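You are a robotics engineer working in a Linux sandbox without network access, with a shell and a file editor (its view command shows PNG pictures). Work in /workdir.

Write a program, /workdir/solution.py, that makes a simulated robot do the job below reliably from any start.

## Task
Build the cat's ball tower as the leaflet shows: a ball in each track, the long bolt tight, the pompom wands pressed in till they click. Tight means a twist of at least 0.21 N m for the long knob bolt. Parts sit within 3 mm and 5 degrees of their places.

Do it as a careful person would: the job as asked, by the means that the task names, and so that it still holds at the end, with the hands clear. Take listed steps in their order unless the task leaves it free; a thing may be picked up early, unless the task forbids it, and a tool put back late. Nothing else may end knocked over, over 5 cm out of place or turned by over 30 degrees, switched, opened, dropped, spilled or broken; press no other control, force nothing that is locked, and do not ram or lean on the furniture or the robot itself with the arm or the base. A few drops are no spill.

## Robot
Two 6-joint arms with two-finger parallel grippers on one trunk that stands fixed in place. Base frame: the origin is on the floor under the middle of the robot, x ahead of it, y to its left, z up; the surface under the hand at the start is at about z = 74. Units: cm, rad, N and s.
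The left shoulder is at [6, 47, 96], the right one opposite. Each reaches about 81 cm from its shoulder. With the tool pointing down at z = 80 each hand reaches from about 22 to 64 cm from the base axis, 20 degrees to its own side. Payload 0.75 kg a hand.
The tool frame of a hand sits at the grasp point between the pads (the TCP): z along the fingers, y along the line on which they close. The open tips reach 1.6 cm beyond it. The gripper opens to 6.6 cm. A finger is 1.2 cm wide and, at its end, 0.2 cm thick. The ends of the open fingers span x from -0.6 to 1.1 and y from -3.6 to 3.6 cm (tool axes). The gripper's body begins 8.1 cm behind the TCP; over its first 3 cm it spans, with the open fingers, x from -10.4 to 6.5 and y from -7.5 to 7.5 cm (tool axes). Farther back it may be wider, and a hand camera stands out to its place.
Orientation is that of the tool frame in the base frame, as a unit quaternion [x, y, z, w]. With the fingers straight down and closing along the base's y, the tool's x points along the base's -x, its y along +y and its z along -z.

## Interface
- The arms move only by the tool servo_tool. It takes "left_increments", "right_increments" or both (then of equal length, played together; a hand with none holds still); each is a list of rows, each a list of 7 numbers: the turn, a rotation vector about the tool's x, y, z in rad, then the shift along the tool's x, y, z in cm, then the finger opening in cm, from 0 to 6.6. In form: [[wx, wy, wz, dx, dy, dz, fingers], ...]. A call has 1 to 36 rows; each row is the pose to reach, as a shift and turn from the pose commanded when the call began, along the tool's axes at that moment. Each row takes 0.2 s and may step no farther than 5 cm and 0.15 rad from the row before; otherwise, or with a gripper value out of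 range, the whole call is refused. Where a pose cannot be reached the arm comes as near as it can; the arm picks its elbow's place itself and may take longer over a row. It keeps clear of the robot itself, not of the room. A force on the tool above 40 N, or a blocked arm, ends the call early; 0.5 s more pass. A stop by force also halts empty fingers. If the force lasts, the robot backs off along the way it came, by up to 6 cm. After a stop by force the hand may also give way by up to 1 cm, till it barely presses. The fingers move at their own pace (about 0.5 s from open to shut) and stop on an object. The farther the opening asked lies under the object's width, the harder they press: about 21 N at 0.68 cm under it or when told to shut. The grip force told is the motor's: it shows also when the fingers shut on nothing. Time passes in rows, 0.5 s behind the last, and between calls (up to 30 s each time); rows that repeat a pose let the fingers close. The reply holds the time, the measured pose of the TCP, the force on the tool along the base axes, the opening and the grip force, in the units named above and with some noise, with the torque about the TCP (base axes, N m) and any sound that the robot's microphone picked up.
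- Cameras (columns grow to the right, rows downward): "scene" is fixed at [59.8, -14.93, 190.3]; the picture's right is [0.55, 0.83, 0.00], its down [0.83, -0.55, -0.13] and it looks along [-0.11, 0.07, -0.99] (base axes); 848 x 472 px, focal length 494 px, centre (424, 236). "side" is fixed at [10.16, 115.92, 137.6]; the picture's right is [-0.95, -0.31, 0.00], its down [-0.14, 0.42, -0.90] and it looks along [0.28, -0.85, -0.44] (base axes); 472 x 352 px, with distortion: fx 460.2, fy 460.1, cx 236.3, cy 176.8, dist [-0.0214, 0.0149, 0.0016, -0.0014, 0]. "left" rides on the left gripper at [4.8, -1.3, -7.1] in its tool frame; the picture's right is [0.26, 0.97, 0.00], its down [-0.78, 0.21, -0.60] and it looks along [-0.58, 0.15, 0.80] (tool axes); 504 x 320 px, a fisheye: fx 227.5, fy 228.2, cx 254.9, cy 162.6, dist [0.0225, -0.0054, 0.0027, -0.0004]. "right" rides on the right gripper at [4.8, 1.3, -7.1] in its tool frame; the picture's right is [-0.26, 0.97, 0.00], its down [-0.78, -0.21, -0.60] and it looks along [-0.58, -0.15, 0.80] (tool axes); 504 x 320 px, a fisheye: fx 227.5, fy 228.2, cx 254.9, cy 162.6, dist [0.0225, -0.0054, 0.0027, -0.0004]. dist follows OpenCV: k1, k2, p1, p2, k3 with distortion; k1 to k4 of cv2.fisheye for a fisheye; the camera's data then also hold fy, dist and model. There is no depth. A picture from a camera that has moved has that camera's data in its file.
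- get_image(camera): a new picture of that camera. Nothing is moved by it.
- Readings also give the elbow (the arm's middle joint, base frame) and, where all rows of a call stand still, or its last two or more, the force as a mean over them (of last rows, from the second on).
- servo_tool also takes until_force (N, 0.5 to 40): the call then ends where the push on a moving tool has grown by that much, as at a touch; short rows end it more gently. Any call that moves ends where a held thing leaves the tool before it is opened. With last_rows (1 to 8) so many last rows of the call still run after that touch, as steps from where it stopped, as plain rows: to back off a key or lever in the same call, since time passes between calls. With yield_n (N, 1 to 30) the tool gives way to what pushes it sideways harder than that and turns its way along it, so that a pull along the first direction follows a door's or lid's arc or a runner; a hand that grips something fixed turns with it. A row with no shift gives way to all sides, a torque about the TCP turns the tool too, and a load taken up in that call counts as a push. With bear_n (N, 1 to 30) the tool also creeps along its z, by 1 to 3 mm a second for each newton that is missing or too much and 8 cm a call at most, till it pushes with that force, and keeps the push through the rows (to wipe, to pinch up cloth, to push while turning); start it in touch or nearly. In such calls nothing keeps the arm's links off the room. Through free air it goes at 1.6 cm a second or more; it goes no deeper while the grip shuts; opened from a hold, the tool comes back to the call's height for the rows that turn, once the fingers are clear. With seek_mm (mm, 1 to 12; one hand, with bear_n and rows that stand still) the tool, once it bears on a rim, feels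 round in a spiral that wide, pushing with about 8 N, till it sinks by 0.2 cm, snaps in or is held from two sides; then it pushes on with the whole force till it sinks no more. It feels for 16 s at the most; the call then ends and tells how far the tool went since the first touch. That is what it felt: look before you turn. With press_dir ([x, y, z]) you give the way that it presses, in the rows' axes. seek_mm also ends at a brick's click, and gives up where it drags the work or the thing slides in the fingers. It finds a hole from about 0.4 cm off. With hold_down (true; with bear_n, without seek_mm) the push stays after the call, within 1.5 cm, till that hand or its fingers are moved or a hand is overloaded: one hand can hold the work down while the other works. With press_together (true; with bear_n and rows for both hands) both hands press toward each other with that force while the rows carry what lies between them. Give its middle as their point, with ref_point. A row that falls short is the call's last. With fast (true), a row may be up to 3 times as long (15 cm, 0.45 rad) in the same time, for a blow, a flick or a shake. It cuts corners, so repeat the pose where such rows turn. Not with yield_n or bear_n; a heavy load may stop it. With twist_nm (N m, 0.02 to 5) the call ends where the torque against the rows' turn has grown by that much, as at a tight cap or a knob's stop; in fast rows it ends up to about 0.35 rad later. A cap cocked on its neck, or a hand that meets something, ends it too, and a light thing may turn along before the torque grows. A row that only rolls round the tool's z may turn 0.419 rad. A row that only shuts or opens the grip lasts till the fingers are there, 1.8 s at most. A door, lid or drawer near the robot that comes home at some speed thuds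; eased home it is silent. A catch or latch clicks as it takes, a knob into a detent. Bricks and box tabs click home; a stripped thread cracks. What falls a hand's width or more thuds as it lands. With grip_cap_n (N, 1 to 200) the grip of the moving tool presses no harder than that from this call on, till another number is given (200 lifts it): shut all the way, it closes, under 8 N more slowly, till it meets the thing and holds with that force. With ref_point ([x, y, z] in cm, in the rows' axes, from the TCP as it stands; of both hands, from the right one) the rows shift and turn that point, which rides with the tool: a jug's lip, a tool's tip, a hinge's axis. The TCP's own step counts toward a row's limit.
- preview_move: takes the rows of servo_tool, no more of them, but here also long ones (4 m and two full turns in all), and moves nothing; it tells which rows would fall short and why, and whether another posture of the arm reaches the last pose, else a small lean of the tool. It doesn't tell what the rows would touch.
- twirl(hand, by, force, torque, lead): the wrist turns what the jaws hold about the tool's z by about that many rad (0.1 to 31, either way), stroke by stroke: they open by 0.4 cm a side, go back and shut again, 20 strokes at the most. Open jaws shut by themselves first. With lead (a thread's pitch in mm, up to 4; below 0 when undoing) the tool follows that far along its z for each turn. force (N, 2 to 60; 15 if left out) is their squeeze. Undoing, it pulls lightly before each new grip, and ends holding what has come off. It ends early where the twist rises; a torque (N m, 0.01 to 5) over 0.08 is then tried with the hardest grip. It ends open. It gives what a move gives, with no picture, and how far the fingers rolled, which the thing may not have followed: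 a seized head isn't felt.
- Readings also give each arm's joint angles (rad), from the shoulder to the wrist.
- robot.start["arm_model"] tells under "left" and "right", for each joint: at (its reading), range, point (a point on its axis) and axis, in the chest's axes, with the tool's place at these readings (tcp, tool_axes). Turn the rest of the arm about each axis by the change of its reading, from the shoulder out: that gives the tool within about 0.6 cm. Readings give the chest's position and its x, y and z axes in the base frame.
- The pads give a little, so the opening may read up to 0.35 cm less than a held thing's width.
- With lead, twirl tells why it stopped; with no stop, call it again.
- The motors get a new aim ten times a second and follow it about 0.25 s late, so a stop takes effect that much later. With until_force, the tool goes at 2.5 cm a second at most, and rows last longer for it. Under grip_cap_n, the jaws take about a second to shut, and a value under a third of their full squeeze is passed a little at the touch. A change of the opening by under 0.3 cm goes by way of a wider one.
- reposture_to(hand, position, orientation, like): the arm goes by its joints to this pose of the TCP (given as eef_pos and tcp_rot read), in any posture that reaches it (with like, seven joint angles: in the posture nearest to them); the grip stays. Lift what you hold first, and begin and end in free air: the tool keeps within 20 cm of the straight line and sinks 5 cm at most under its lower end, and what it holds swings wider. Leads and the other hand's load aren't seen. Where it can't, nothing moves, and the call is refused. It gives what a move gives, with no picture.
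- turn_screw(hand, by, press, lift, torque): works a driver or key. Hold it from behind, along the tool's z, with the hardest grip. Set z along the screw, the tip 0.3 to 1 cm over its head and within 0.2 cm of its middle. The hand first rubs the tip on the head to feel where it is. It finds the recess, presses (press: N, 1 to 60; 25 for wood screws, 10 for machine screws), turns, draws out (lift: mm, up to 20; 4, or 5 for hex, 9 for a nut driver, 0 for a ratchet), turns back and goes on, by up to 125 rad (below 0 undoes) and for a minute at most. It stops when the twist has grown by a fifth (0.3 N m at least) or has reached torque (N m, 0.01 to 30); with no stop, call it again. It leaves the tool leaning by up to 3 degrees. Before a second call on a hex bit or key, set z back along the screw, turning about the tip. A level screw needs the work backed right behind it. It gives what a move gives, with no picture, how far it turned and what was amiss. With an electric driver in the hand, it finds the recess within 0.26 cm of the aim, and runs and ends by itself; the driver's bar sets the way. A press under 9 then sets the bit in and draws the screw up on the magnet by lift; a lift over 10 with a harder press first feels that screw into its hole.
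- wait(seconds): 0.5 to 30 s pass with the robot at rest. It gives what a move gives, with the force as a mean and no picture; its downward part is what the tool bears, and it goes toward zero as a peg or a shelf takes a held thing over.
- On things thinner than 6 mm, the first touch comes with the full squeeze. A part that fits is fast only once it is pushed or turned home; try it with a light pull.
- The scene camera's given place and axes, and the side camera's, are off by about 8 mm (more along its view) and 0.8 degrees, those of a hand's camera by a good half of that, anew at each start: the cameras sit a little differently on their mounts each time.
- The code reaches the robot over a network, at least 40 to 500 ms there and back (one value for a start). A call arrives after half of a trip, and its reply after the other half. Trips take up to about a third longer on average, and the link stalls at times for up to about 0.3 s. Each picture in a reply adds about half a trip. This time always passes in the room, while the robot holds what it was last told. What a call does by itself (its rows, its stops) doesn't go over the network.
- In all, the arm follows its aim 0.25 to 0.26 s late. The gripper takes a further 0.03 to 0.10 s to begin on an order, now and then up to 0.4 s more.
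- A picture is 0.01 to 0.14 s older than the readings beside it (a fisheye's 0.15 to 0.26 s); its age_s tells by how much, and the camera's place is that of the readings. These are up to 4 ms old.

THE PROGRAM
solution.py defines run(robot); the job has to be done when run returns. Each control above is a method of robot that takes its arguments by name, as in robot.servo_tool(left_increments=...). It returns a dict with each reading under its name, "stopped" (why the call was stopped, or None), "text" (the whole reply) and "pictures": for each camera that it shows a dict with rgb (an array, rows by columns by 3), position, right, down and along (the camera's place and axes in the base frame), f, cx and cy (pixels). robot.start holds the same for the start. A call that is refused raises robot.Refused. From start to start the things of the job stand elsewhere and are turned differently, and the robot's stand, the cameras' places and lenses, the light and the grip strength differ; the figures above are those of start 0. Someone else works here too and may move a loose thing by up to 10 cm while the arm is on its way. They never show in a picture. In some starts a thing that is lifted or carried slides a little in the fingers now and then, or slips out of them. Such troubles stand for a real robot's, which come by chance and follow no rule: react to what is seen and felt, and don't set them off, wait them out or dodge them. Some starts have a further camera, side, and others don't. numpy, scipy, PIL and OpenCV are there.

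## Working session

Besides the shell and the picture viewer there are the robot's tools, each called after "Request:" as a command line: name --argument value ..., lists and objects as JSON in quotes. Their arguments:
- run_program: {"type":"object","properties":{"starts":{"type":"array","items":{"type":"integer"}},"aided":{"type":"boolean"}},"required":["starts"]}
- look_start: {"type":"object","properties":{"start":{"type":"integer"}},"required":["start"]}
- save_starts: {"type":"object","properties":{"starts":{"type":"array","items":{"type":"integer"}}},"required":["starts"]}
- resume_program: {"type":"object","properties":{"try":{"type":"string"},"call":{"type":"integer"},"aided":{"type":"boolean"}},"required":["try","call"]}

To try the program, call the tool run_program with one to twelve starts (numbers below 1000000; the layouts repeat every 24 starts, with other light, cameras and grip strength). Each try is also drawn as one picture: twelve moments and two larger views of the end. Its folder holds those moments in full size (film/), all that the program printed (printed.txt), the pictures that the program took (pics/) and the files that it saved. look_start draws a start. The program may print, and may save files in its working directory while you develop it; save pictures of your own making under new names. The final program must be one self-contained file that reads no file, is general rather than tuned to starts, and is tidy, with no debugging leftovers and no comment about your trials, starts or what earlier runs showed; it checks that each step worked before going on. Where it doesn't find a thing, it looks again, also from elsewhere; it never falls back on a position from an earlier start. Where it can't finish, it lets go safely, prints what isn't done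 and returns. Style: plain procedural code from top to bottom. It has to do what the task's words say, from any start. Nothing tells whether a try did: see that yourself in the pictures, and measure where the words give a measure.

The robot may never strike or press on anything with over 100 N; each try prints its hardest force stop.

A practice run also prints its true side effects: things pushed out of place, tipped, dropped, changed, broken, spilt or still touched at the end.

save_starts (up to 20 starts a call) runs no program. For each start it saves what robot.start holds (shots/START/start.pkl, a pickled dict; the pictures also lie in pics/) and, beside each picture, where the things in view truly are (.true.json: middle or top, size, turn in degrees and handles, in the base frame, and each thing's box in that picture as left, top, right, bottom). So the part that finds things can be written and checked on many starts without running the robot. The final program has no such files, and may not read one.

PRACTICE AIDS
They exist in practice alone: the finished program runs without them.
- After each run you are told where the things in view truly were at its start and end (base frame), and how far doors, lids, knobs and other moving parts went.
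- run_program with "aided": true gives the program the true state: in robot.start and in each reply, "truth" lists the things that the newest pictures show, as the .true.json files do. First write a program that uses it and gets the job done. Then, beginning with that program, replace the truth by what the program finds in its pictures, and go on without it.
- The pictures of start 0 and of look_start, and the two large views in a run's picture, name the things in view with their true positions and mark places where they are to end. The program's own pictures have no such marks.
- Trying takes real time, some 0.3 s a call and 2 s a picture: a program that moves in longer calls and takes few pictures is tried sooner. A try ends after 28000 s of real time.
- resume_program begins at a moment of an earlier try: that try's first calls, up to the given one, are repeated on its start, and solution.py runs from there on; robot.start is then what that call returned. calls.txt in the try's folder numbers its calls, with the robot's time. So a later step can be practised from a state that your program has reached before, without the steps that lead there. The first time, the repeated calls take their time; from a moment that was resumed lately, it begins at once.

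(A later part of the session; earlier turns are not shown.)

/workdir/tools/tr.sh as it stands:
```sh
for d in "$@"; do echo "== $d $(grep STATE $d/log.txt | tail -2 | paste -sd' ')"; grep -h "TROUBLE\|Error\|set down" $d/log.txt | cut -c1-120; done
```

```bash
cd /workdir; ls runs; sh tools/tr.sh runs/012_* | cut -c1-220
```

```text
003_start0
004_start0
004_start10
004_start6
005_start0
005_start1
005_start10
005_start18
006_start0
006_start10
007_start10
008_start4
009_start0
009_start1
009_start10
009_start12
009_start18
009_start3
009_start4
009_start6
010_start0
010_start1
010_start10
010_start3
010_start4
010_start6
011_start0
011_start1
011_start11
011_start13
011_start16
011_start2
011_start21
011_start3
011_start4
011_start5
011_start8
011_start9
012_start24
012_start25
012_start26
012_start27
012_start28
012_start31
012_start34
012_start37
012_start40
012_start43
012_start44
012_start47
== runs/012_start24 [746 1000s] STATE 15 [822 1156s] STATE end
[421 600s] TROUBLE the arm was stopped on its way
[740 983s] TROUBLE the roof does not sit in its place
[759 1020s] set down bolt -45.61
[763 1041s] TROUBLE the bolt does not come to sit well in a hand
[774 1060s] TROUBLE the arm was stopped on its way
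[784 1080s] TROUBLE the arm was stopped on its way
[793 1099s] TROUBLE the arm was stopped on its way
[802 1117s] TROUBLE the arm was stopped on its way
[811 1136s] TROUBLE the arm was stopped on its way
[822 1156s] TROUBLE the arm was stopped on its way
== runs/012_start25 [754 1074s] STATE 15 [832 1245s] STATE end
[355 443s] TROUBLE the tower is not where it was
[377 480s] TROUBLE the tower is not where it was
[380 487s] set down wide 0.26
[769 1104s] set down bolt -45.79
[774 1127s] TROUBLE the bolt does not come to sit well in a hand
[786 1148s] TROUBLE the arm was stopped on its way
[799 1171s] TROUBLE the arm was stopped on its way
[812 1194s] TROUBLE the arm was stopped on its way
[822 1214s] TROUBLE the arm was stopped on its way
[828 1230s] TROUBLE the bolt is not where it was seen
[832 1245s] TROUBLE the bolt is not where it was seen
== runs/012_start26 [685 1118s] STATE 15 [777 1325s] STATE end
[466 741s] TROUBLE the arm was stopped on its way
[488 790s] TROUBLE the arm was stopped on its way
[493 804s] set down post 0.78
[508 838s] TROUBLE the arm was stopped on its way
[698 1146s] TROUBLE the fingers do not get to the bolt
[713 1181s] TROUBLE the fingers do not get to the bolt
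[733 1217s] set down bolt -44.82
[738 1240s] TROUBLE the bolt does not come to sit well in a hand
[750 1265s] TROUBLE the fingers do not get to the bolt
[763 1295s] TROUBLE the fingers do not get to the bolt
[777 1325s] TROUBLE the fingers do not get to the bolt
== runs/012_start27 [576 1029s] STATE 13 [629 1143s] STATE end
[117 212s] TROUBLE the ball is not where it was seen
[248 440s] TROUBLE the post has gone from under the hand
[528 940s] TROUBLE the post is not where it was seen
[580 1040s] TROUBLE the right hand cannot get at the ball
[586 1054s] TROUBLE the right hand cannot get at the ball
[592 1069s] TROUBLE the right hand cannot get at the ball
[598 1083s] TROUBLE the ball is not where it was seen
[602 1094s] TROUBLE the right hand cannot get at the ball
[629 1143s] TROUBLE the ball is not where it was seen
== runs/012_start28 [374 588s] STATE 6 [415 684s] STATE end
[252 346s] TROUBLE the wide does not sit in its place
[278 403s] TROUBLE the post has gone from under the hand
[282 415s] TROUBLE the arm was stopped on its way
[288 429s] set down post 0.9
[311 473s] TROUBLE the right hand does not see the post held out to it
[322 501s] TROUBLE the post has gone from under the hand
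[327 512s] set down post 0.61
[396 632s] TROUBLE the post has gone from under the hand
[401 646s] TROUBLE the arm was stopped on its way
[406 655s] TROUBLE the arm was stopped on its way
[415 684s] TROUBLE the right hand does not see the post held out to it
== runs/012_start31 [508 818s] STATE 15 [594 984s] STATE end
[521 843s] TROUBLE the arm was stopped on its way
[537 869s] set down bolt -45.91
[541 893s] TROUBLE the bolt does not come to sit well in a hand
[553 913s] TROUBLE the arm was stopped on its way
[566 936s] TROUBLE the fingers do not get to the bolt
[567 936s] TROUBLE the arm was stopped on its way
[581 962s] TROUBLE the arm was stopped on its way
[594 984s] TROUBLE the arm was stopped on its way
== runs/012_start34 [705 1072s] STATE 15 [790 1267s] STATE end
[591 874s] TROUBLE the arm was stopped on its way
[593 877s] TROUBLE the arm was stopped on its way
[599 894s] set down post 1.7
[678 1031s] TROUBLE the arm was stopped on its way
[721 1100s] set down bolt -44.17
[725 1122s] TROUBLE the bolt does not come to sit well in a hand
[737 1147s] TROUBLE the fingers do not get to the bolt
[750 1176s] TROUBLE the fingers do not get to the bolt
[763 1206s] TROUBLE the fingers do not get to the bolt
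[775 1234s] TROUBLE the arm was stopped on its way
[790 1267s] TROUBLE the arm was stopped on its way
== runs/012_start37 [682 1038s] STATE 15 [753 1182s] STATE end
[355 550s] TROUBLE a part slipped out of the fingers
[365 571s] TROUBLE the narrow has gone from under the hand
[462 720s] TROUBLE the fingers do not get to the post
[469 738s] TROUBLE the post is not where it was seen
[702 1070s] set down bolt -44.56
[706 1092s] TROUBLE the bolt does not come to sit well in a hand
[716 1112s] TROUBLE the arm was stopped on its way
[729 1136s] TROUBLE the arm was stopped on its way
[741 1159s] TROUBLE the arm was stopped on its way
[753 1182s] TROUBLE the arm was stopped on its way
== runs/012_start40 [869 1168s] STATE 15 [916 1292s] STATE end
[299 368s] TROUBLE the wide does not sit in its place
[426 494s] TROUBLE the wide does not sit in its place
[874 1186s] TROUBLE the bolt is not where it was seen
[878 1200s] TROUBLE the bolt is not where it was seen
[882 1213s] TROUBLE the bolt is not where it was seen
[886 1226s] TROUBLE the bolt is not where it was seen
[897 1249s] TROUBLE the fingers do not get to the bolt
[910 1275s] TROUBLE the fingers do not get to the bolt
[916 1292s] TROUBLE the bolt is not where it was seen
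== runs/012_start43 [593 1042s] STATE 15 [677 1235s] STATE end
[408 698s] TROUBLE the post does not sit in its place
[432 756s] TROUBLE the arm was stopped on its way
[438 776s] set down post 0.95
[606 1067s] TROUBLE the fingers do not get to the bolt
[622 1096s] set down bolt -44.61
[626 1120s] TROUBLE the bolt does not come to sit well in a hand
[637 1144s] TROUBLE the arm was stopped on its way
[649 1169s] TROUBLE the arm was stopped on its way
[658 1191s] TROUBLE the arm was stopped on its way
[668 1214s] TROUBLE the arm was stopped on its way
[677 1235s] TROUBLE the arm was stopped on its way
== runs/012_start44 [596 990s] STATE 15 [1201 2121s] STATE end
[752 1205s] TROUBLE the tower is not where it was
[757 1223s] TROUBLE the tower is not where it was
[759 1230s] set down bolt 1.24
[862 1448s] TROUBLE the bolt does not go through the discs
[963 1653s] TROUBLE the bolt does not go through the discs
[1077 1874s] TROUBLE the bolt does not go through the discs
[1097 1912s] TROUBLE the fingers do not get to the knob
[1201 2121s] TROUBLE the bolt does not go through the discs
== runs/012_start47 [712 1176s] STATE 15 [773 1297s] STATE end
[283 432s] TROUBLE the arm was stopped on its way
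[462 737s] TROUBLE the right hand does not see the post held out to it
[470 765s] TROUBLE the arm was stopped on its way
[474 777s] set down post 1.17
[501 827s] TROUBLE the post has gone from under the hand
[726 1206s] TROUBLE the arm was stopped on its way
[738 1229s] TROUBLE the arm was stopped on its way
[747 1248s] TROUBLE the arm was stopped on its way
[761 1273s] TROUBLE the arm was stopped on its way
[773 1297s] TROUBLE the arm was stopped on its way
```

```bash
cd /workdir; wc -l src/*.py; cat src/a_head.py src/b_arm.py
```

```text
   134 src/a_head.py
   279 src/b_arm.py
   421 src/c_vision.py
   123 src/d_find.py
   268 src/e_plan.py
   273 src/f_map.py
   250 src/g_hand.py
   368 src/h_fit.py
    72 src/k_main.py
    60 src/x0.py
    83 src/x1.py
    90 src/x2.py
    75 src/x3.py
    19 src/x4.py
    16 src/x5.py
    42 src/x6.py
    79 src/y_dev.py
  2652 total
"""Builds the cat's ball tower.

Lengths are in cm, angles in rad unless named in degrees, and poses are 4 x 4 matrices in the base frame.
"""
import cv2
import numpy as np
from scipy import ndimage
from scipy.optimize import nnls
from scipy.spatial.distance import cdist
from scipy.spatial.transform import Rotation

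HANDS = ("left", "right")
UP = np.array([0.0, 0.0, 1.0])
DEG = np.pi / 180
TABLE = 74.0
BOARD = 74.9
GROUND = (TABLE + BOARD) / 2

# Every thing is a stack of cylinders (radius, bottom, top) about its own z.
SHAPES = {
    "base": [(11.8, -2.8, 0.0)],
    "wide": [(10.0, -2.0, 0.0)],
    "narrow": [(8.6, -2.0, 0.0)],
    "roof": [(7.0, -2.2, 0.0), (1.5, 0.0, 1.4)],
    "post": [(0.51, -2.35, -1.45), (0.81, -1.45, 1.45), (0.51, 1.45, 2.35)],
    "ball": [(1.1, -1.8, 1.8), (1.8, -1.1, 1.1)],
    "bolt": [(0.3, -18.7, -0.8), (1.5, -0.8, 0.8)],
    "wand": [(0.51, -2.05, -1.15), (0.81, -1.15, 1.1), (0.35, 1.1, 4.8), (1.3, 4.8, 7.5)],
    "knob": [(1.5, -0.8, 0.8)],
    "tower": [(10.0, 0.0, 5.0), (8.6, 5.0, 10.0), (3.2, 10.0, 14.0)],
    "mast": [(2.3, 0.0, 16.0)],
    "tube": [(0.9, -8.5, 0.0)],
    "leaflet": [(26.0, -2.0, 0.0)],
    "wall": [(200.0, -50.0, 0.0)],
    "trunk": [(10.0, 0.0, 130.0)],
}
DISCS = ("base", "wide", "narrow", "roof")
COUNTS = {"base": 1, "wide": 1, "narrow": 1, "roof": 1, "ball": 3, "wand": 3, "bolt": 1, "post": 9}
WIDTHS = {"wide": 0.4, "narrow": 0.4, "roof": 3.0, "ball": 3.6, "wand": 1.6, "bolt": 0.6, "post": 1.6}
HUB = {"base": 7.2, "wide": 5.4, "narrow": 4.0}
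GROOVE, RIM, BEVEL = 1.5, 0.4, 0.08
PIN = 0.9
POST_RING = 2.4
WAND_RING = 5.0
BALL = 1.8
POMPOM, POMPOM_HEIGHT = 1.37, 6.15
SHAFT = 17.9


# ---------------------------------------------------------------- geometry

def unit(v):
    v = np.asarray(v, float)
    return v / np.maximum(np.linalg.norm(v, axis=-1, keepdims=True), 1e-12)


def length(v):
    return np.linalg.norm(v, axis=-1)


def wrap(angle, period=2 * np.pi):
    return (angle + period / 2) % period - period / 2


def bearing(v):
    return np.arctan2(v[1], v[0])


def level(angle):
    angle = np.asarray(angle, float)
    return np.stack([np.cos(angle), np.sin(angle), 0 * angle], -1)


def rot_x(a):
    c, s = np.cos(a), np.sin(a)
    return np.array([[1, 0, 0], [0, c, -s], [0, s, c]])


def rot_y(a):
    c, s = np.cos(a), np.sin(a)
    return np.array([[c, 0, s], [0, 1, 0], [-s, 0, c]])


def rot_z(a):
    c, s = np.cos(a), np.sin(a)
    return np.array([[c, -s, 0], [s, c, 0], [0, 0, 1]])


def rot(vector):
    return cv2.Rodrigues(np.array(vector, float))[0]


def rotvec(R):
    return Rotation.from_matrix(R[:3, :3]).as_rotvec()


def swing(a, b):
    """The shortest turn that takes direction a to direction b."""
    axis = np.cross(a, b)
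    return rot(unit(axis) * np.arctan2(length(axis), np.dot(a, b)))


def pose(position=(0, 0, 0), R=None):
    T = np.eye(4)
    T[:3, 3] = position
    if R is not None:
        T[:3, :3] = R
    return T


def inverse(T):
    return pose(-T[:3, :3].T @ T[:3, 3], T[:3, :3].T)


def apply(T, points):
    return np.asarray(points, float) @ T[:3, :3].T + T[:3, 3]


def shifted(T, shift):
    return pose(T[:3, 3] + shift, T[:3, :3])


def raised(T, height):
    return shifted(T, height * UP)


def nudged(T, step):
    return pose(T[:3, 3] + step[:3], rot(step[3:]) @ T[:3, :3])


def step_to(A, B):
    return np.r_[B[:3, 3] - A[:3, 3], rotvec(B[:3, :3] @ A[:3, :3].T)]


# ---------------------------------------------------------------- arms

UPPER_ARM, FOREARM, HAND_LENGTH, SHOULDER_ZERO = 30.594, 30.0, 19.98, 1.375
LOWEST = np.array([-2.25, -1.15, 0.3, -2.55, 0.08, -3.02])
HIGHEST = np.array([2.25, 1.218, 2.75, 2.55, 2.17, 3.02])
RESERVE = np.array([0.09, 0.003, 0.08, 0.09, 0.05, 0.09])
SOFTNESS = np.array([4.0, 4.0, 5.0, 10.0, 8.0, 10.0]) / 1000
PINCH = np.array([0.25, 0.0, 1.1])
# Cross-sections of a finger: z, least x, greatest x, inner y, outer y.
FINGER = np.array([(1.6, -0.25, 0.75, 0.0, 0.2), (-0.5, -1.0, 1.2, 0.2, 1.1), (-2.8, -1.83, 1.66, 0.43, 2.1),
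                   (-3.7, -2.15, 1.9, 0.5, 2.4), (-4.6, -2.5, 2.7, 0.55, 2.6), (-5.6, -2.8, 3.05, 0.6, 2.7),
                   (-6.4, -2.8, 3.0, 0.6, 2.8), (-8.0, -2.8, 2.7, 0.6, 3.2)])
# Spheres (x, y, z, radius) round the rest of the hand.
PALM = np.array([(0, y, -9.8, 2.5) for y in (-5.3, -2.7, 0, 2.7, 5.3)]
                + [(5.4, y, -8.1, 1.4) for y in (-1.3, 1.3)] + [(-8.8, y, -11.9, 3.0) for y in (-0.7, 0.7)]
                + [(-0.5, 0, -12, 3.7), (0, 0, -16, 3.5), (0, 0, -20, 4.0)])
# An arm's tilt turns its tool's orientation as read into the one it really has; all poses here are the real ones.
ARMS = {hand: {"tilt": np.eye(3)} for hand in HANDS}
SOUNDS = []


class Trouble(Exception):
    """A step did not work out."""


def other(hand):
    return "left" if hand == "right" else "right"


def tool_pose(hand, q):
    waist = rot_z(q[0])
    forearm = waist @ rot_y(q[1] + q[2] - np.pi / 2)
    R = forearm @ rot_x(q[3]) @ rot_y(q[4]) @ rot_x(q[5]) @ rot_y(np.pi / 2)
    upper = waist @ rot_y(q[1] - SHOULDER_ZERO)
    reach = UPPER_ARM * upper[:, 0] + FOREARM * forearm[:, 0] + HAND_LENGTH * R[:, 2]
    return pose(ARMS[hand]["shoulder"] + reach, ARMS[hand]["tilt"] @ R)


def joints(hand, T):
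    """Joint angles for one pose or many; beyond its reach the arm is stretched."""
    R = ARMS[hand]["tilt"].T @ T[..., :3, :3]
    wrist = T[..., :3, 3] - HAND_LENGTH * R[..., 2] - ARMS[hand]["shoulder"]
    waist = np.arctan2(wrist[..., 1], wrist[..., 0])
    rise = np.arcsin(wrist[..., 2] / length(wrist))
    d = np.clip(length(wrist), 5, 60.45)
    above = np.arccos((UPPER_ARM ** 2 + d * d - FOREARM ** 2) / (2 * UPPER_ARM * d))
    dip = np.arccos((FOREARM ** 2 + d * d - UPPER_ARM ** 2) / (2 * FOREARM * d)) - rise
    out = level(waist)
    x = out * np.cos(dip)[..., None] - UP * np.sin(dip)[..., None]
    z = out * np.sin(dip)[..., None] + UP * np.cos(dip)[..., None]
    W = np.stack([x, level(waist + np.pi / 2), z], -2) @ R
    shoulder = SHOULDER_ZERO - rise - above
    return np.stack([waist, shoulder, np.pi / 2 - shoulder + dip, np.arctan2(W[..., 1, 2], -W[..., 2, 2]),
                     np.arccos(np.clip(W[..., 0, 2], -1, 1)), np.arctan2(W[..., 0, 1], -W[..., 0, 0])], -1)


def slack(hand, T):
    """The least angle by which the joints stay inside their working range; below zero out of reach."""
    q = joints(hand, T)
    return (np.minimum(q - LOWEST, HIGHEST - q) - RESERVE).min(-1)


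def strain(hand, T):
    """A cost for joints near their limits and for a wrist that is nearly straight; infinite out of reach."""
    margin, bend = slack(hand, T), joints(hand, T)[..., 4]
    return np.where(margin > 0, 80 * np.maximum(0.3 - margin, 0) ** 2 + 30 * np.maximum(0.62 - bend, 0) ** 2, np.inf)


def jacobian_at(hand, q):
    T = tool_pose(hand, q)
    return np.array([step_to(T, tool_pose(hand, q + d)) for d in np.eye(6) * 1e-4]).T / 1e-4


def friction(hand, q):
    """By how much each joint's command has to lead it: the middle and the half width of the band in which it sticks."""
    out = max(length((apply(tool_pose(hand, q), [0, 0, -14]) - ARMS[hand]["shoulder"])[:2]) - 31, -8)
    return (np.array([0, -0.65 * out, 1, 0, -2, 0]) / 1000, np.array([3.5, 15 + 0.32 * out, 6, 3, 4, 3]) / 1000)


def listen(reply):
    if reply.get("heard"):
        SOUNDS.append(str(reply["heard"]))
    return reply


def take_readings(reply):
    for hand, arm in ARMS.items():
        arm["tool"] = pose(reply[hand + "_eef_pos"], arm["tilt"] @ Rotation.from_quat(reply[hand + "_tcp_rot"]).as_matrix())
        arm["gap"] = reply[hand + "_finger_gap"]
        arm["force"] = np.array(reply[hand + "_contact_force"])
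        arm["torque"] = np.array(reply[hand + "_wrist_torque"])
    return listen(reply)


def set_up_arms(robot):
    take_readings(robot.start)
    for hand, arm in ARMS.items():
        shoulder = np.add(robot.start["arm_model"][hand]["point"][1], robot.start["chest position"])
        arm.update(shoulder=shoulder, command=arm["tool"], opening=6.6, drift=np.zeros(6), play=np.zeros(6), trust=0.5, load=None)
        arm["eye"] = camera(robot.start["pictures"][hand])
        arm["eye"]["T"] = arm["mount"] = find_mount(arm["eye"], hand, arm["gap"])
        cover_fingers(arm["eye"], np.eye(4), 6.6)


def forget_command(hand):
    """After a call that ends by itself the command lies near the tool; the next free move tells the rest."""
    ARMS[hand].update(command=ARMS[hand]["tool"], trust=0.0)


def row(hand, T):
    arm = ARMS[hand]
    step, axes = step_to(arm["command"], T), arm["command"][:3, :3].T
    return [float(value) for value in (*axes @ step[3:], *axes @ arm["tilt"] @ step[:3], arm["opening"])]


def send(robot, hand, commands, **options):
    """Plays commanded poses, one a row. Gives the last reply."""
    arm = ARMS[hand]
    rows = [arm["command"]]
    for T in commands:
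        start, step = rows[-1], step_to(rows[-1], T)
        count = int(max(length(step[:3]) / 4.9, length(step[3:]) / 0.147)) + 1
        rows += [nudged(start, step * (k + 1) / count) for k in range(count)]
    for first in range(1, len(rows), 36):
        part = rows[first:first + 36]
        reply = take_readings(robot.servo_tool(**{hand + "_increments": [row(hand, T) for T in part]}, **options))
        arm["command"] = part[-1]
        short = any("out of reach" in name for name in reply)
        if reply["stopped"] or short:
            forget_command(hand)
            break
    if arm["load"] and arm["gap"] < 0.4 * WIDTHS[arm["load"]["kind"]] - 0.06:
        arm["load"]["state"], arm["load"] = "loose", None
        raise Trouble("a part slipped out of the fingers")
    if short or reply["stopped"] and not options:
        raise Trouble("the arm was stopped on its way")
    return reply


def follow(robot, hand, path, push=None, rest=1, free=True, **options):
    """Takes the joints along a path, one entry a row, leading each by its friction and by a wanted push (N)."""
    arm = ARMS[hand]
    start = joints(hand, arm["tool"])
    middle, band = friction(hand, start)
    state = np.clip((joints(hand, arm["command"]) - start - arm["drift"] - middle) / band, -1, 1)
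    path = np.array([start] + list(path))
    commands = []
    for k in range(1, len(path)):
        state = np.clip(state + (path[min(k + 1, len(path) - 1)] - path[k - 1]) / 0.001, -1, 1)
        middle, band = friction(hand, path[k])
        q = path[k] + middle + band * state + arm["drift"]
        if push is not None:
            q = q + SOFTNESS * (jacobian_at(hand, path[k])[:3].T @ push[k - 1]) / 100
        commands.append(tool_pose(hand, np.clip(q, LOWEST, HIGHEST)))
    arm["play"] = state
    reply = send(robot, hand, commands + commands[-1:] * rest, **options)
    if free and not reply["stopped"]:
        miss = np.clip(path[-1] - joints(hand, arm["tool"]), -0.04, 0.04)
        arm["drift"] = np.clip(arm["drift"] + (1 - arm["trust"]) * miss * (np.abs(state) > 0.9), -0.06, 0.06)
        arm["trust"] = 0.5
    return reply


def paced(hand, path, speed):
    """Picks rows from a finely divided joint path so that the tool starts and stops gently."""
    poses = [tool_pose(hand, q) for q in path]
    steps = np.array([step_to(a, b) for a, b in zip(poses, poses[1:])])
    cost = np.max([length(steps[:, :3]), length(steps[:, 3:]) * 32, np.abs(np.diff(path, axis=0)).max(1) * 26], 0)
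    along = np.r_[0, np.cumsum(cost + 1e-6)]
    count = 1
    while True:
        k = np.arange(count)
        strides = np.minimum(speed * np.minimum(0.3 + 0.5 * k, 0.15 + 0.35 * k[::-1]), speed)
        if strides.sum() >= along[-1]:
            break
        count += 1
    marks = np.cumsum(strides) * along[-1] / strides.sum()
    return np.array([np.interp(marks, along, joint) for joint in np.transpose(path)]).T


def line(A, B, count):
    step = step_to(A, B)
    return np.array([nudged(A, step * share) for share in np.linspace(0, 1, count)])


def glide(robot, hand, goal, speed=2.5, **options):
    """A straight move; speed in cm a row."""
    return follow(robot, hand, paced(hand, joints(hand, line(ARMS[hand]["tool"], goal, 16)), speed), **options)


def miss_at(hand, goal, point):
    """The shift and turn that a point riding with the tool still has to make."""
    return step_to(ARMS[hand]["tool"] @ pose(point), goal @ pose(point))


def inch(robot, hand, miss, point):
    """One small step, made mostly by the joints that need not turn back for it."""
    arm = ARMS[hand]
    q = joints(hand, arm["tool"])
    jacobian = jacobian_at(hand, q)
    jacobian[:3] += np.cross(jacobian[3:].T, arm["tool"][:3, :3] @ point).T
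    weight = np.array([30, 30, 12, 45, 45, 60])
    reluctance = np.array([150, 60, 100, 40, 40, 20]) + np.array([225, 900, 150, 60, 60, 30]) * [1 - arm["play"], 1 + arm["play"]]
    system = np.vstack([np.hstack([jacobian, -jacobian]) * weight[:, None], np.diag(reluctance.ravel())])
    step = np.subtract(*nnls(system, np.r_[miss * weight, np.zeros(12)])[0].reshape(2, 6))
    play = np.where(np.abs(step) > 0.0006, np.sign(step), arm["play"])
    step = np.clip(step, -0.03, 0.03) + 0.6 * friction(hand, q)[1] * (play - arm["play"])
    arm["play"] = play
    send(robot, hand, [tool_pose(hand, np.clip(joints(hand, arm["command"]) + step, LOWEST, HIGHEST))])


def trim(robot, hand, goal, point=PINCH, within=0.1):
    for _ in range(4):
        miss = miss_at(hand, goal, point)
        note("trim", miss * [1, 1, 1, 57, 57, 57])  # dev
        if length(miss * [1, 1, 0.6, 0, 0, 2]) < within or ARMS[hand]["force"][2] > 12 and miss[2] < 0:
            break
        inch(robot, hand, miss, point)


def settle(robot, hand, goal, point=PINCH, within=0.1, speed=1.5):
    """A straight move that ends exactly."""
    for _ in range(2):
        glide(robot, hand, goal, speed)
        if length(miss_at(hand, goal, point)[:3]) < 0.5:
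            break
    trim(robot, hand, goal, point, within)


def adjust(robot, hand, goal, point=PINCH, within=0.12):
    """Like settle, but by small steps alone where the tool is nearly there."""
    far = length(miss_at(hand, goal, point) * [1, 1, 1, 12, 12, 12]) > 0.6
    (settle if far else trim)(robot, hand, goal, point, within)


def fingers(robot, hand, opening, **options):
    ARMS[hand]["opening"] = float(np.clip(opening, 0, 6.6))
    return send(robot, hand, [ARMS[hand]["command"]] * 2, **options)


def aim(heading, lean=0.0):
    """The tool pointing down with its camera facing the heading, the fingers swung that way by lean."""
    return rot_z(heading) @ rot_y(-lean) @ np.diag([-1.0, 1.0, -1.0])


def hand_spheres(gap):
    """Spheres (x, y, z, radius) in the tool's frame that stand for a hand; its fingers are bare points."""
    heights = np.array([1.6, 1.1, 0.5, -0.2, -1.0, -1.9, -2.8, -3.7, -4.6, -5.6, -6.8])
    x0, x1, y0, y1 = (np.interp(-heights, -FINGER[:, 0], column) for column in FINGER.T[1:])
    points = [np.stack([x, side * (gap / 2 + y), heights, 0 * x], 1)
              for side in (-1, 1) for x in (x0, (x0 + x1) / 2, x1) for y in (y0, y1)]
    return np.vstack(points + [PALM])


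def placed(T, spheres):
    """Spheres that ride on one pose or many, in the base frame."""
    centres = spheres[:, :3] @ np.swapaxes(T[..., :3, :3], -1, -2) + T[..., None, :3, 3]
    return np.concatenate([centres, np.broadcast_to(spheres[:, 3:], centres.shape[:-1] + (1,))], -1)


def link_spheres(hand, T):
    q = joints(hand, T)
    shoulder, wrist = ARMS[hand]["shoulder"], T[..., None, :3, 3] - HAND_LENGTH * T[..., None, :3, 2]
    rise = SHOULDER_ZERO - q[..., 1:2]
    elbow = (shoulder + UPPER_ARM * (level(q[..., 0]) * np.cos(rise) + UP * np.sin(rise)))[..., None, :]
    shares = np.linspace(0, 1, 7)[:-1, None]
    centres = np.concatenate([shoulder + (elbow - shoulder) * shares, elbow + (wrist - elbow) * shares], -2)
    return np.concatenate([centres, np.full(centres.shape[:-1] + (1,), 4.3)], -1)


def pinching(point, R):
    """The tool's pose with this orientation and the middle of its finger ends on this point."""
    return pose(np.asarray(point, float) - R @ PINCH, R)


def drawn_back(T, distance):
    return T @ pose(-distance * UP)
```

```bash
cd /workdir; cat src/e_plan.py src/k_main.py
```

```text
# ---------------------------------------------------------------- keeping clear of things
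# A thing is a dict of kind, pose T and state: loose, held, built, fixed, or doubtful for a holder of unknown height.

WORLD = {"things": [], "shift": np.zeros(3), "failures": [], "free places": [], "brought": False}
DICE = np.random.default_rng(0)
BRUSH = -0.4


def things(state, kind=None):
    return [thing for thing in WORLD["things"] if thing["state"] == state and kind in (None, thing["kind"])]


def solids(kind):
    """A thing as hollow cylinders: inner radius, outer radius, bottom, top."""
    if kind in HUB:
        radius, bottom, top = SHAPES[kind][0]
        return [(-9, HUB[kind], bottom, top), (-9, radius, bottom, -GROOVE), (radius - RIM, radius, bottom, top)]
    return [(-9, *cylinder) for cylinder in SHAPES[kind]]


def distance_to(kind, T, spheres):
    local = apply(inverse(T), spheres[..., :3])
    r, z = np.hypot(local[..., 0], local[..., 1]), local[..., 2]
    least = np.inf
    for inner, outer, bottom, top in solids(kind):
        across, along = np.maximum(inner - r, r - outer), np.maximum(bottom - z, z - top)
        gap = np.hypot(np.maximum(across, 0), np.maximum(along, 0)) + np.minimum(np.maximum(across, along), 0)
        least = np.minimum(least, (gap - spheres[..., 3]).min(-1))
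    return least


def between(a, b):
    """The least gap between each set of spheres in a and the spheres b."""
    gaps = cdist(a[..., :3].reshape(-1, 3), b[:, :3]) - b[:, 3]
    return (gaps.min(1).reshape(a.shape[:-1]) - a[..., 3]).min(-1)


def part_spheres(kind):
    if kind in DISCS:
        radius, bottom, _ = SHAPES[kind][0]
        centres = np.vstack([circle(bottom / 2 * UP, r, int(3 * r), "", 0)[0] for r in (radius - 1, radius - 4.5)])
        return np.c_[centres, np.full(len(centres), 1.1)]
    if kind == "ball":
        return np.array([[0, 0, 0, BALL]])
    return np.array([(0, 0, z, radius) for radius, bottom, top in SHAPES[kind]
                     for z in np.linspace(bottom + radius, top - radius, 2 + int(top - bottom))])


def underside(kind, T):
    """The point under a part's middle, level with its lowest point."""
    spheres = placed(T, part_spheres(kind))
    return np.array([*spheres[:, :2].mean(0), (spheres[:, 2] - spheres[:, 3]).min()])


def room_for(hand, tools, gap, skip=None, load=None, partner=False):
    """How far the arm stays from the table, the things and the other arm, for each of these tool poses."""
    body = hand_spheres(gap)
    body[:, 3] += 0.7 * (body[:, 3] > 0)
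    if load is not None:
        body = np.vstack([body, placed(load["grip"], part_spheres(load["kind"]))])
    spheres = np.concatenate([placed(tools, body), link_spheres(hand, tools)], -2)
    solid = spheres[0, :, 3] > 0
    room = (spheres[..., 2] - spheres[..., 3] - np.where(solid, BOARD, TABLE - 2)).min(-1)
    low, high = spheres[..., :3].min((0, 1)), spheres[..., :3].max((0, 1))
    for thing in WORLD["things"]:
        centre, size = thing["T"][:3, 3], np.abs(SHAPES[thing["kind"]]).max()
        if thing is not skip and thing["state"] != "held" and length(centre - np.clip(centre, low, high)) < size + 7:
            gap = distance_to(thing["kind"], thing["T"], spheres)
            room = np.minimum(room, np.maximum(gap - 0.3, 0.2 + 0.03 * gap) if thing["state"] == "doubtful" else gap)
    far = ARMS[other(hand)]
    others = [placed(far["tool"], PALM), link_spheres(other(hand), far["tool"])]
    if not partner:
        others.append(placed(far["tool"], hand_spheres(far["gap"])[::4] + [0, 0, 0, 1]))
        if far["load"]:
            others.append(placed(far["tool"] @ far["load"]["grip"], part_spheres(far["load"]["kind"])))
    return np.minimum(room, between(spheres[:, solid | (np.arange(len(solid)) % 4 == 0)], np.vstack(others)) - 1)


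def effort(hand, tools, gap, backs=(), rises=(), **options):
    """A cost for each tool pose, with the ways drawn back and raised from it; infinite where the arm cannot go."""
    flat = tools.reshape(-1, 4, 4)
    stations = np.array([flat] + [drawn_back(flat, back) for back in backs] + [pose(rise * UP) @ flat for rise in rises])
    cost = strain(hand, stations).max(0)
    room = np.full(len(flat), 3.0)
    for poses in stations:
        alive = np.isfinite(cost) & (room > BRUSH)
        if alive.any():
            room[alive] = np.minimum(room[alive], room_for(hand, poses[alive], gap, **options))
    cost += np.where(room > BRUSH, 1.2 / np.maximum(room, 0.2) - 0.4 + 30 * np.maximum(0.2 - room, 0), np.inf)
    return (cost + 0.15 * (joints(hand, flat)[:, [3, 5]] ** 2).sum(1)).reshape(tools.shape[:-2])


def route(hand, start, goal):
    """By how much the way between two poses lacks room, and its joint path, over the lowest height that keeps clear."""
    arm = ARMS[hand]
    best = (np.inf, None)
    for height in (0, 84, 89, 94, 100, 106, 112, 119):
        up, down = (joints(hand, line(T, raised(T, max(height - T[2, 3], 0)), 10)) for T in (start, goal))
        path = np.vstack([up, np.linspace(up[-1], down[-1], 30), down[::-1]])
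        path = np.clip(ndimage.uniform_filter1d(np.pad(path, ((2, 2), (0, 0)), "edge"), 5, 0, mode="nearest"), LOWEST, HIGHEST)
        tools = np.array([tool_pose(hand, q) for q in path])
        room = room_for(hand, tools, max(arm["gap"], arm["opening"]), load=arm["load"])
        ends = [room[k] + 0.25 * length(tools[:, :3, 3] - tools[k, :3, 3]) - 0.4 for k in (0, -1)]
        lack = (np.minimum(np.min(ends, 0), 3.0) - room).max()
        if lack < best[0] - 0.1:
            best = (lack, path)
        if lack <= 0:
            break
    if best[0] > 0: note("route", hand, height, best[0])  # dev
    return best


def home(hand):
    """The arm folded back over the robot's own bench; with a part in it the hand stays over the table, beside the tower."""
    side, shoulder = 1 if hand == "right" else -1, ARMS[hand]["shoulder"]
    if not ARMS[hand]["load"]:
        return pose(shoulder + [3, 23 * side, 10], aim(82 * DEG * side))
    point = np.array([*WORLD["middle"][:2], 99]) - [7, 30 * side, 0]
    return pose(point, aim(bearing(point - shoulder), (55 if ARMS[hand]["load"]["kind"] == "bolt" else 15) * DEG))


def travel(robot, hand, goal):
    """A move through free air, by way of the arm's home if the direct way is too tight."""
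    arm = ARMS[hand]
    lack, path = route(hand, arm["tool"], goal)
    if lack > 1:
        lacks, legs = zip(route(hand, arm["tool"], home(hand)), route(hand, home(hand), goal))
        if max(lacks) < lack - 0.5:
            path = np.vstack(legs)
    follow(robot, hand, paced(hand, path, 3.2 if arm["load"] else 4.4))


def park(robot, hand):
    if length((ARMS[hand]["tool"] - home(hand))[:3, 3]) > 3:
        travel(robot, hand, home(hand))


# ---------------------------------------------------------------- ways to hold a part

HEADINGS = np.arange(36) * 10 * DEG
TURNS = np.array([pose(R=rot_z(heading)) for heading in HEADINGS])
FLIP = pose(R=rot_x(np.pi))
HAND_OVER = 5.0
BOLT_RELEASE = 0.4


def styles(kind):
    """Ways to hold a part: upside down or not, the pinched point, the lean in degrees, and a cost to fit it so."""
    if kind in HUB:
        return [(0, (0, side * (SHAPES[kind][0][0] - RIM / 2), -0.85), lean, (lean / 22) ** 2)
                for side in (-1, 1) for lean in (-12, 0, 12, 22, 32, 40)]
    if kind == "roof":
        return [(0, (0, 0, 0.8), lean, (lean / 30) ** 2) for lean in (0, 10, 20, 28, 35, 42)]
    if kind == "ball":
        return ([(flip, (0, 0, 0), lean, 0) for flip in (0, 1) for lean in (0, 15, 28, 38, 46, 53, 60)]
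                + [(0, (-0.2, 0, 0.25), lean, 4) for lean in (46, 50, 54, 58, 62)])
    if kind == "bolt":
        return ([(0, (0.1, 0, -14.3), lean, ((lean - 50) / 8) ** 2) for lean in (52, 58, 64)]
                + [(0, (np.sign(lean) * (0.6 - 0.035 * down), 0, -down), lean, np.inf)
                   for down in (8.0, 6.0, 10.0, 4.5, 12.0, 3.0, 14.0) for lean in (60, 75, 90, 105, 118, -65, -90, -115)])
    across = (60, 75, 90, 105, 120, -60, -75, -90, -105, -120)
    if kind == "wand":
        return ([(0, (0, 0, 0.55), lean, ((lean - 33) / 10) ** 2) for lean in (30, 38, 46)]
                + [(0, (0, 0, -0.75), lean, np.inf) for lean in across + (150, -150, 180)])
    return ([(flip, (0, 0, up), lean, ((lean - 32) / 13) ** 2 + 3 * (up - 0.8))
             for flip in (0, 1) for up in (0.8, 1.1) for lean in (12, 23, 31, 38, 45)]
            + [(flip, (0, 0, 1.05), lean, np.inf) for flip in (0, 1) for lean in across])


def grasps(kind):
    """Tool poses in the part's frame, by style and heading."""
    return np.array([(FLIP if flip else np.eye(4)) @ TURNS @ pinching(point, aim(0, lean * DEG))
                     for flip, point, lean, _ in styles(kind)])


def placings(kind, place, grip):
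    """All poses in the tower's frame in which a part is in its place."""
    if kind == "ball":
        turns = np.array([pose(R=aim(heading, lean * DEG) @ grip[:3, :3]) for heading in HEADINGS[::2] for lean in (10, 25, 40)])
        return np.vstack([pose(turn[:3, :3] @ place[:3, 3]) @ turns for turn in TURNS[::3]])
    return place @ (TURNS[::12] if kind in DISCS else TURNS)


def placing_effort(hand, kind, poses, grasp):
    tools = WORLD["tower"] @ poses @ grasp
    if kind == "bolt":
        lowest = BOLT_RELEASE - apply(grasp, PINCH)[2]
        return effort(hand, pose(lowest * UP) @ tools, 1.5, backs=(4,), rises=(4, 7))
    cost = effort(hand, tools, WIDTHS[kind] + 0.9, backs=(3,), rises=(5,))
    return cost + 8 * (1 + tools[..., 2, 2]) if kind == "ball" else cost


def fitting_costs(kind, place):
    """For each hand and grasp, the cost of fitting the part with it."""
    table, costs = grasps(kind), {}
    for hand in HANDS:
        costs[hand], known = np.full(table.shape[:2], np.inf), {}
        for k, (_, point, lean, cost) in enumerate(styles(kind)):
            if kind in DISCS:
                costs[hand][k] = cost + np.tile(placing_effort(hand, kind, place, table[k]).reshape(3, 12).min(0), 3)
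            elif np.isfinite(cost):
                key, grasp = kind == "ball" or (point, lean), pinching(point, aim(0, lean * DEG))
                if key not in known:
                    known[key] = placing_effort(hand, kind, placings(kind, place, inverse(grasp)), grasp).min()
                costs[hand][k] = cost + known[key]
    return costs


def cost_to_go(costs, hand):
    return np.minimum(costs[hand], min(HAND_OVER + costs[other(hand)].min(), 2 * HAND_OVER + costs[hand].min()))


def best_grasp(hand, thing, costs, chance, near=None):
    """The cheapest way for this hand to take a loose thing: its cost and the tool's pose in the thing's frame."""
    kind = thing["kind"]
    table = grasps(kind)
    tools = thing["T"] @ table
    dig = underside(kind, thing["T"])[2] - placed(tools, hand_spheres(WIDTHS[kind] + 0.8))[..., 2].min(-1)
    usable = (tools[..., 2, 2] < -0.45) & (np.abs(tools[..., 2, 1]) < 0.66) & (dig < 0.3)
    cost = np.full(usable.shape, np.inf)
    if usable.any():
        cost[usable] = effort(hand, tools[usable], WIDTHS[kind] + 1.0, backs=(2, 5, 9), rises=(5,), skip=thing)
    cost += cost_to_go(costs, hand) + 5 * (1 + tools[..., 2, 2]) + 4 * np.abs(tools[..., 2, 1]) + 6 * np.maximum(dig, 0)
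    cost += chance * DICE.random(cost.shape)
    if near is not None:
        cost += np.minimum(3 * np.abs(tools - near)[..., :3, :3].max((-1, -2)), 1)
    best = np.unravel_index(cost.argmin(), cost.shape)
    return cost[best], table[best]


def plan_meeting(giver, costs):
    """Where one hand holds a part out over the table, and the grasp with which the other takes it; or None."""
    taker, thing = other(giver), ARMS[giver]["load"]
    kind, grip = thing["kind"], thing["grip"]
    table, cost = grasps(kind).reshape(-1, 4, 4), cost_to_go(costs, taker).ravel()
    holder = placed(inverse(grip), hand_spheres(ARMS[giver]["gap"]))
    apart = np.min([between(placed(table, hand_spheres(WIDTHS[kind] + wider)), holder) for wider in (0, 2)], 0)
    cost = np.where(apart > 0.3, cost + 2.5 / np.clip(apart, 0.3, 3), np.inf)
    keep = np.isfinite(cost) & (cost < cost.min() + 4)
    table, cost = table[keep], cost[keep]

    count, tower = 1500, WORLD["tower"][:3, 3]
    near = tower[0] - (8 if kind in DISCS else 15)
    points = DICE.uniform([near, max(tower[1] + 14, -12), 83], [near + 14, 24, 99], (count, 3))
    if kind in DISCS:
        parts = np.array([pose(point, rot_z(DICE.uniform(0, 2 * np.pi))) for point in points])
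    else:
        turns = DICE.uniform([-50, 20, -170], [50, 115, 170], (count, 3)) * DEG
        parts = np.array([pinching(point, aim(bearing(point - ARMS[giver]["shoulder"]) + a, b) @ rot_z(c)) @ grip
                          for point, (a, b, c) in zip(points, turns)])
    giving = effort(giver, parts @ inverse(grip), WIDTHS[kind] + 1.5, backs=(5,), load=thing, partner=True)
    giving += 0.12 * (points[:, 2] - 83)
    chosen = np.argsort(giving)[:300]
    tools = parts[chosen, None] @ table
    total = giving[chosen, None] + cost
    total = total + strain(taker, drawn_back(tools, -2.5)) / 2
    rough = total + strain(taker, tools) + 0.15 * (joints(taker, tools)[..., [3, 5]] ** 2).sum(-1)
    rows, columns = np.unravel_index(np.argsort(rough, None)[:500], rough.shape)
    if not len(rows):
        return None
    total = total[rows, columns] + effort(taker, tools[rows, columns], WIDTHS[kind] + 2.5, backs=(7,), partner=True)
    if not np.isfinite(total.min()):
        return None
    best = total.argmin()
    note("meeting", total[best], parts[chosen[rows[best]]][:3, 3])  # dev
    return parts[chosen[rows[best]]] @ inverse(grip), table[columns[best]]


# ---------------------------------------------------------------- the job

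def farthest_first(points):
    tower = WORLD["tower"]
    shoulder = ARMS[nearest_hand(tower[:3, 3])]["shoulder"]
    return sorted(points, key=lambda point: -length(apply(tower, point) - shoulder))


def leaflet_steps():
    """The parts in the leaflet's order, each with its place."""
    steps = []
    for floor, (below, above) in enumerate(zip(DISCS, DISCS[1:])):
        top = 5.0 * floor
        steps += [("post", pose(hole + (top + 1.5) * UP)) for hole in farthest_first(hole_places(below))]
        steps.append(("ball", pose([(HUB[below] + SHAPES[below][0][0] - RIM) / 2, 0, top - GROOVE + BALL])))
        steps.append((above, pose((top + 3.0 - SHAPES[above][0][1]) * UP)))
    roof = steps[-1][1][2, 3]
    steps.append(("bolt", pose((roof + 2.2) * UP)))
    return steps + [("wand", pose(hole + (roof + 1.2) * UP)) for hole in farthest_first(hole_places("roof"))]


def fit_part(robot, kind, place):
    """Gets one part into its place, unless the last one that left the fingers has come to sit there."""
    action = {"post": fit_post, "ball": fit_ball, "bolt": fit_bolt, "wand": fit_wand}.get(kind, fit_disc_on_posts)
    there = WORLD["brought"] and not any(arm["load"] for arm in ARMS.values()) and in_place(robot, kind, place)
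    WORLD["brought"] = False
    if not there and not action(robot, kind, place):
        raise Trouble(f"the {kind} does not sit in its place")
    WORLD["brought"] = False
    SOUNDS.clear()
    add_to_tower(kind, place)


def back_off(robot):
    """Gets both hands out of whatever they are near."""
    for hand in sorted(HANDS, key=lambda hand: ARMS[hand]["load"] is not None):
        arm = ARMS[hand]
        if arm["load"] and arm["load"]["kind"] == "wand" and clicked():
            let_go(robot, hand)
        load = arm["load"]
        if not load and arm["opening"] < arm["gap"] + 0.1 and arm["gap"] < 6:
            fingers(robot, hand, arm["gap"] + 0.8, grip_cap_n=200)
        if room_for(hand, arm["tool"][None], arm["gap"], load=load)[0] > 3:
            continue
        goal = drawn_back(arm["tool"], 4)
        if load:
            foot, top = underside(load["kind"], arm["tool"] @ load["grip"]), top_disc()["T"][:3, 3]
            goal = raised(arm["tool"], max(4, (top[2] + 5 - foot[2]) * (length((foot - top)[:2]) < 4)))
        glide(robot, hand, goal, 1.5)


def keep_trying(robot, action, *details):
    """Does one step, beginning anew with a fresh look at the table after each mishap."""
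    for attempt in range(7):
        try:
            if attempt:
                back_off(robot)
            if things("built"):
                survey(robot)
            for hand in HANDS:
                if ARMS[hand]["load"] and attempt % 2 == 0:
                    set_down(robot, hand)
                    survey(robot)
            return action(robot, *details)
        except Trouble as trouble:
            note("TROUBLE", trouble)  # dev
            DEV["troubles"].append(str(trouble))  # dev
            if len(DEV["troubles"]) > DEV["patience"]: raise  # dev
            last = trouble
    raise last
```

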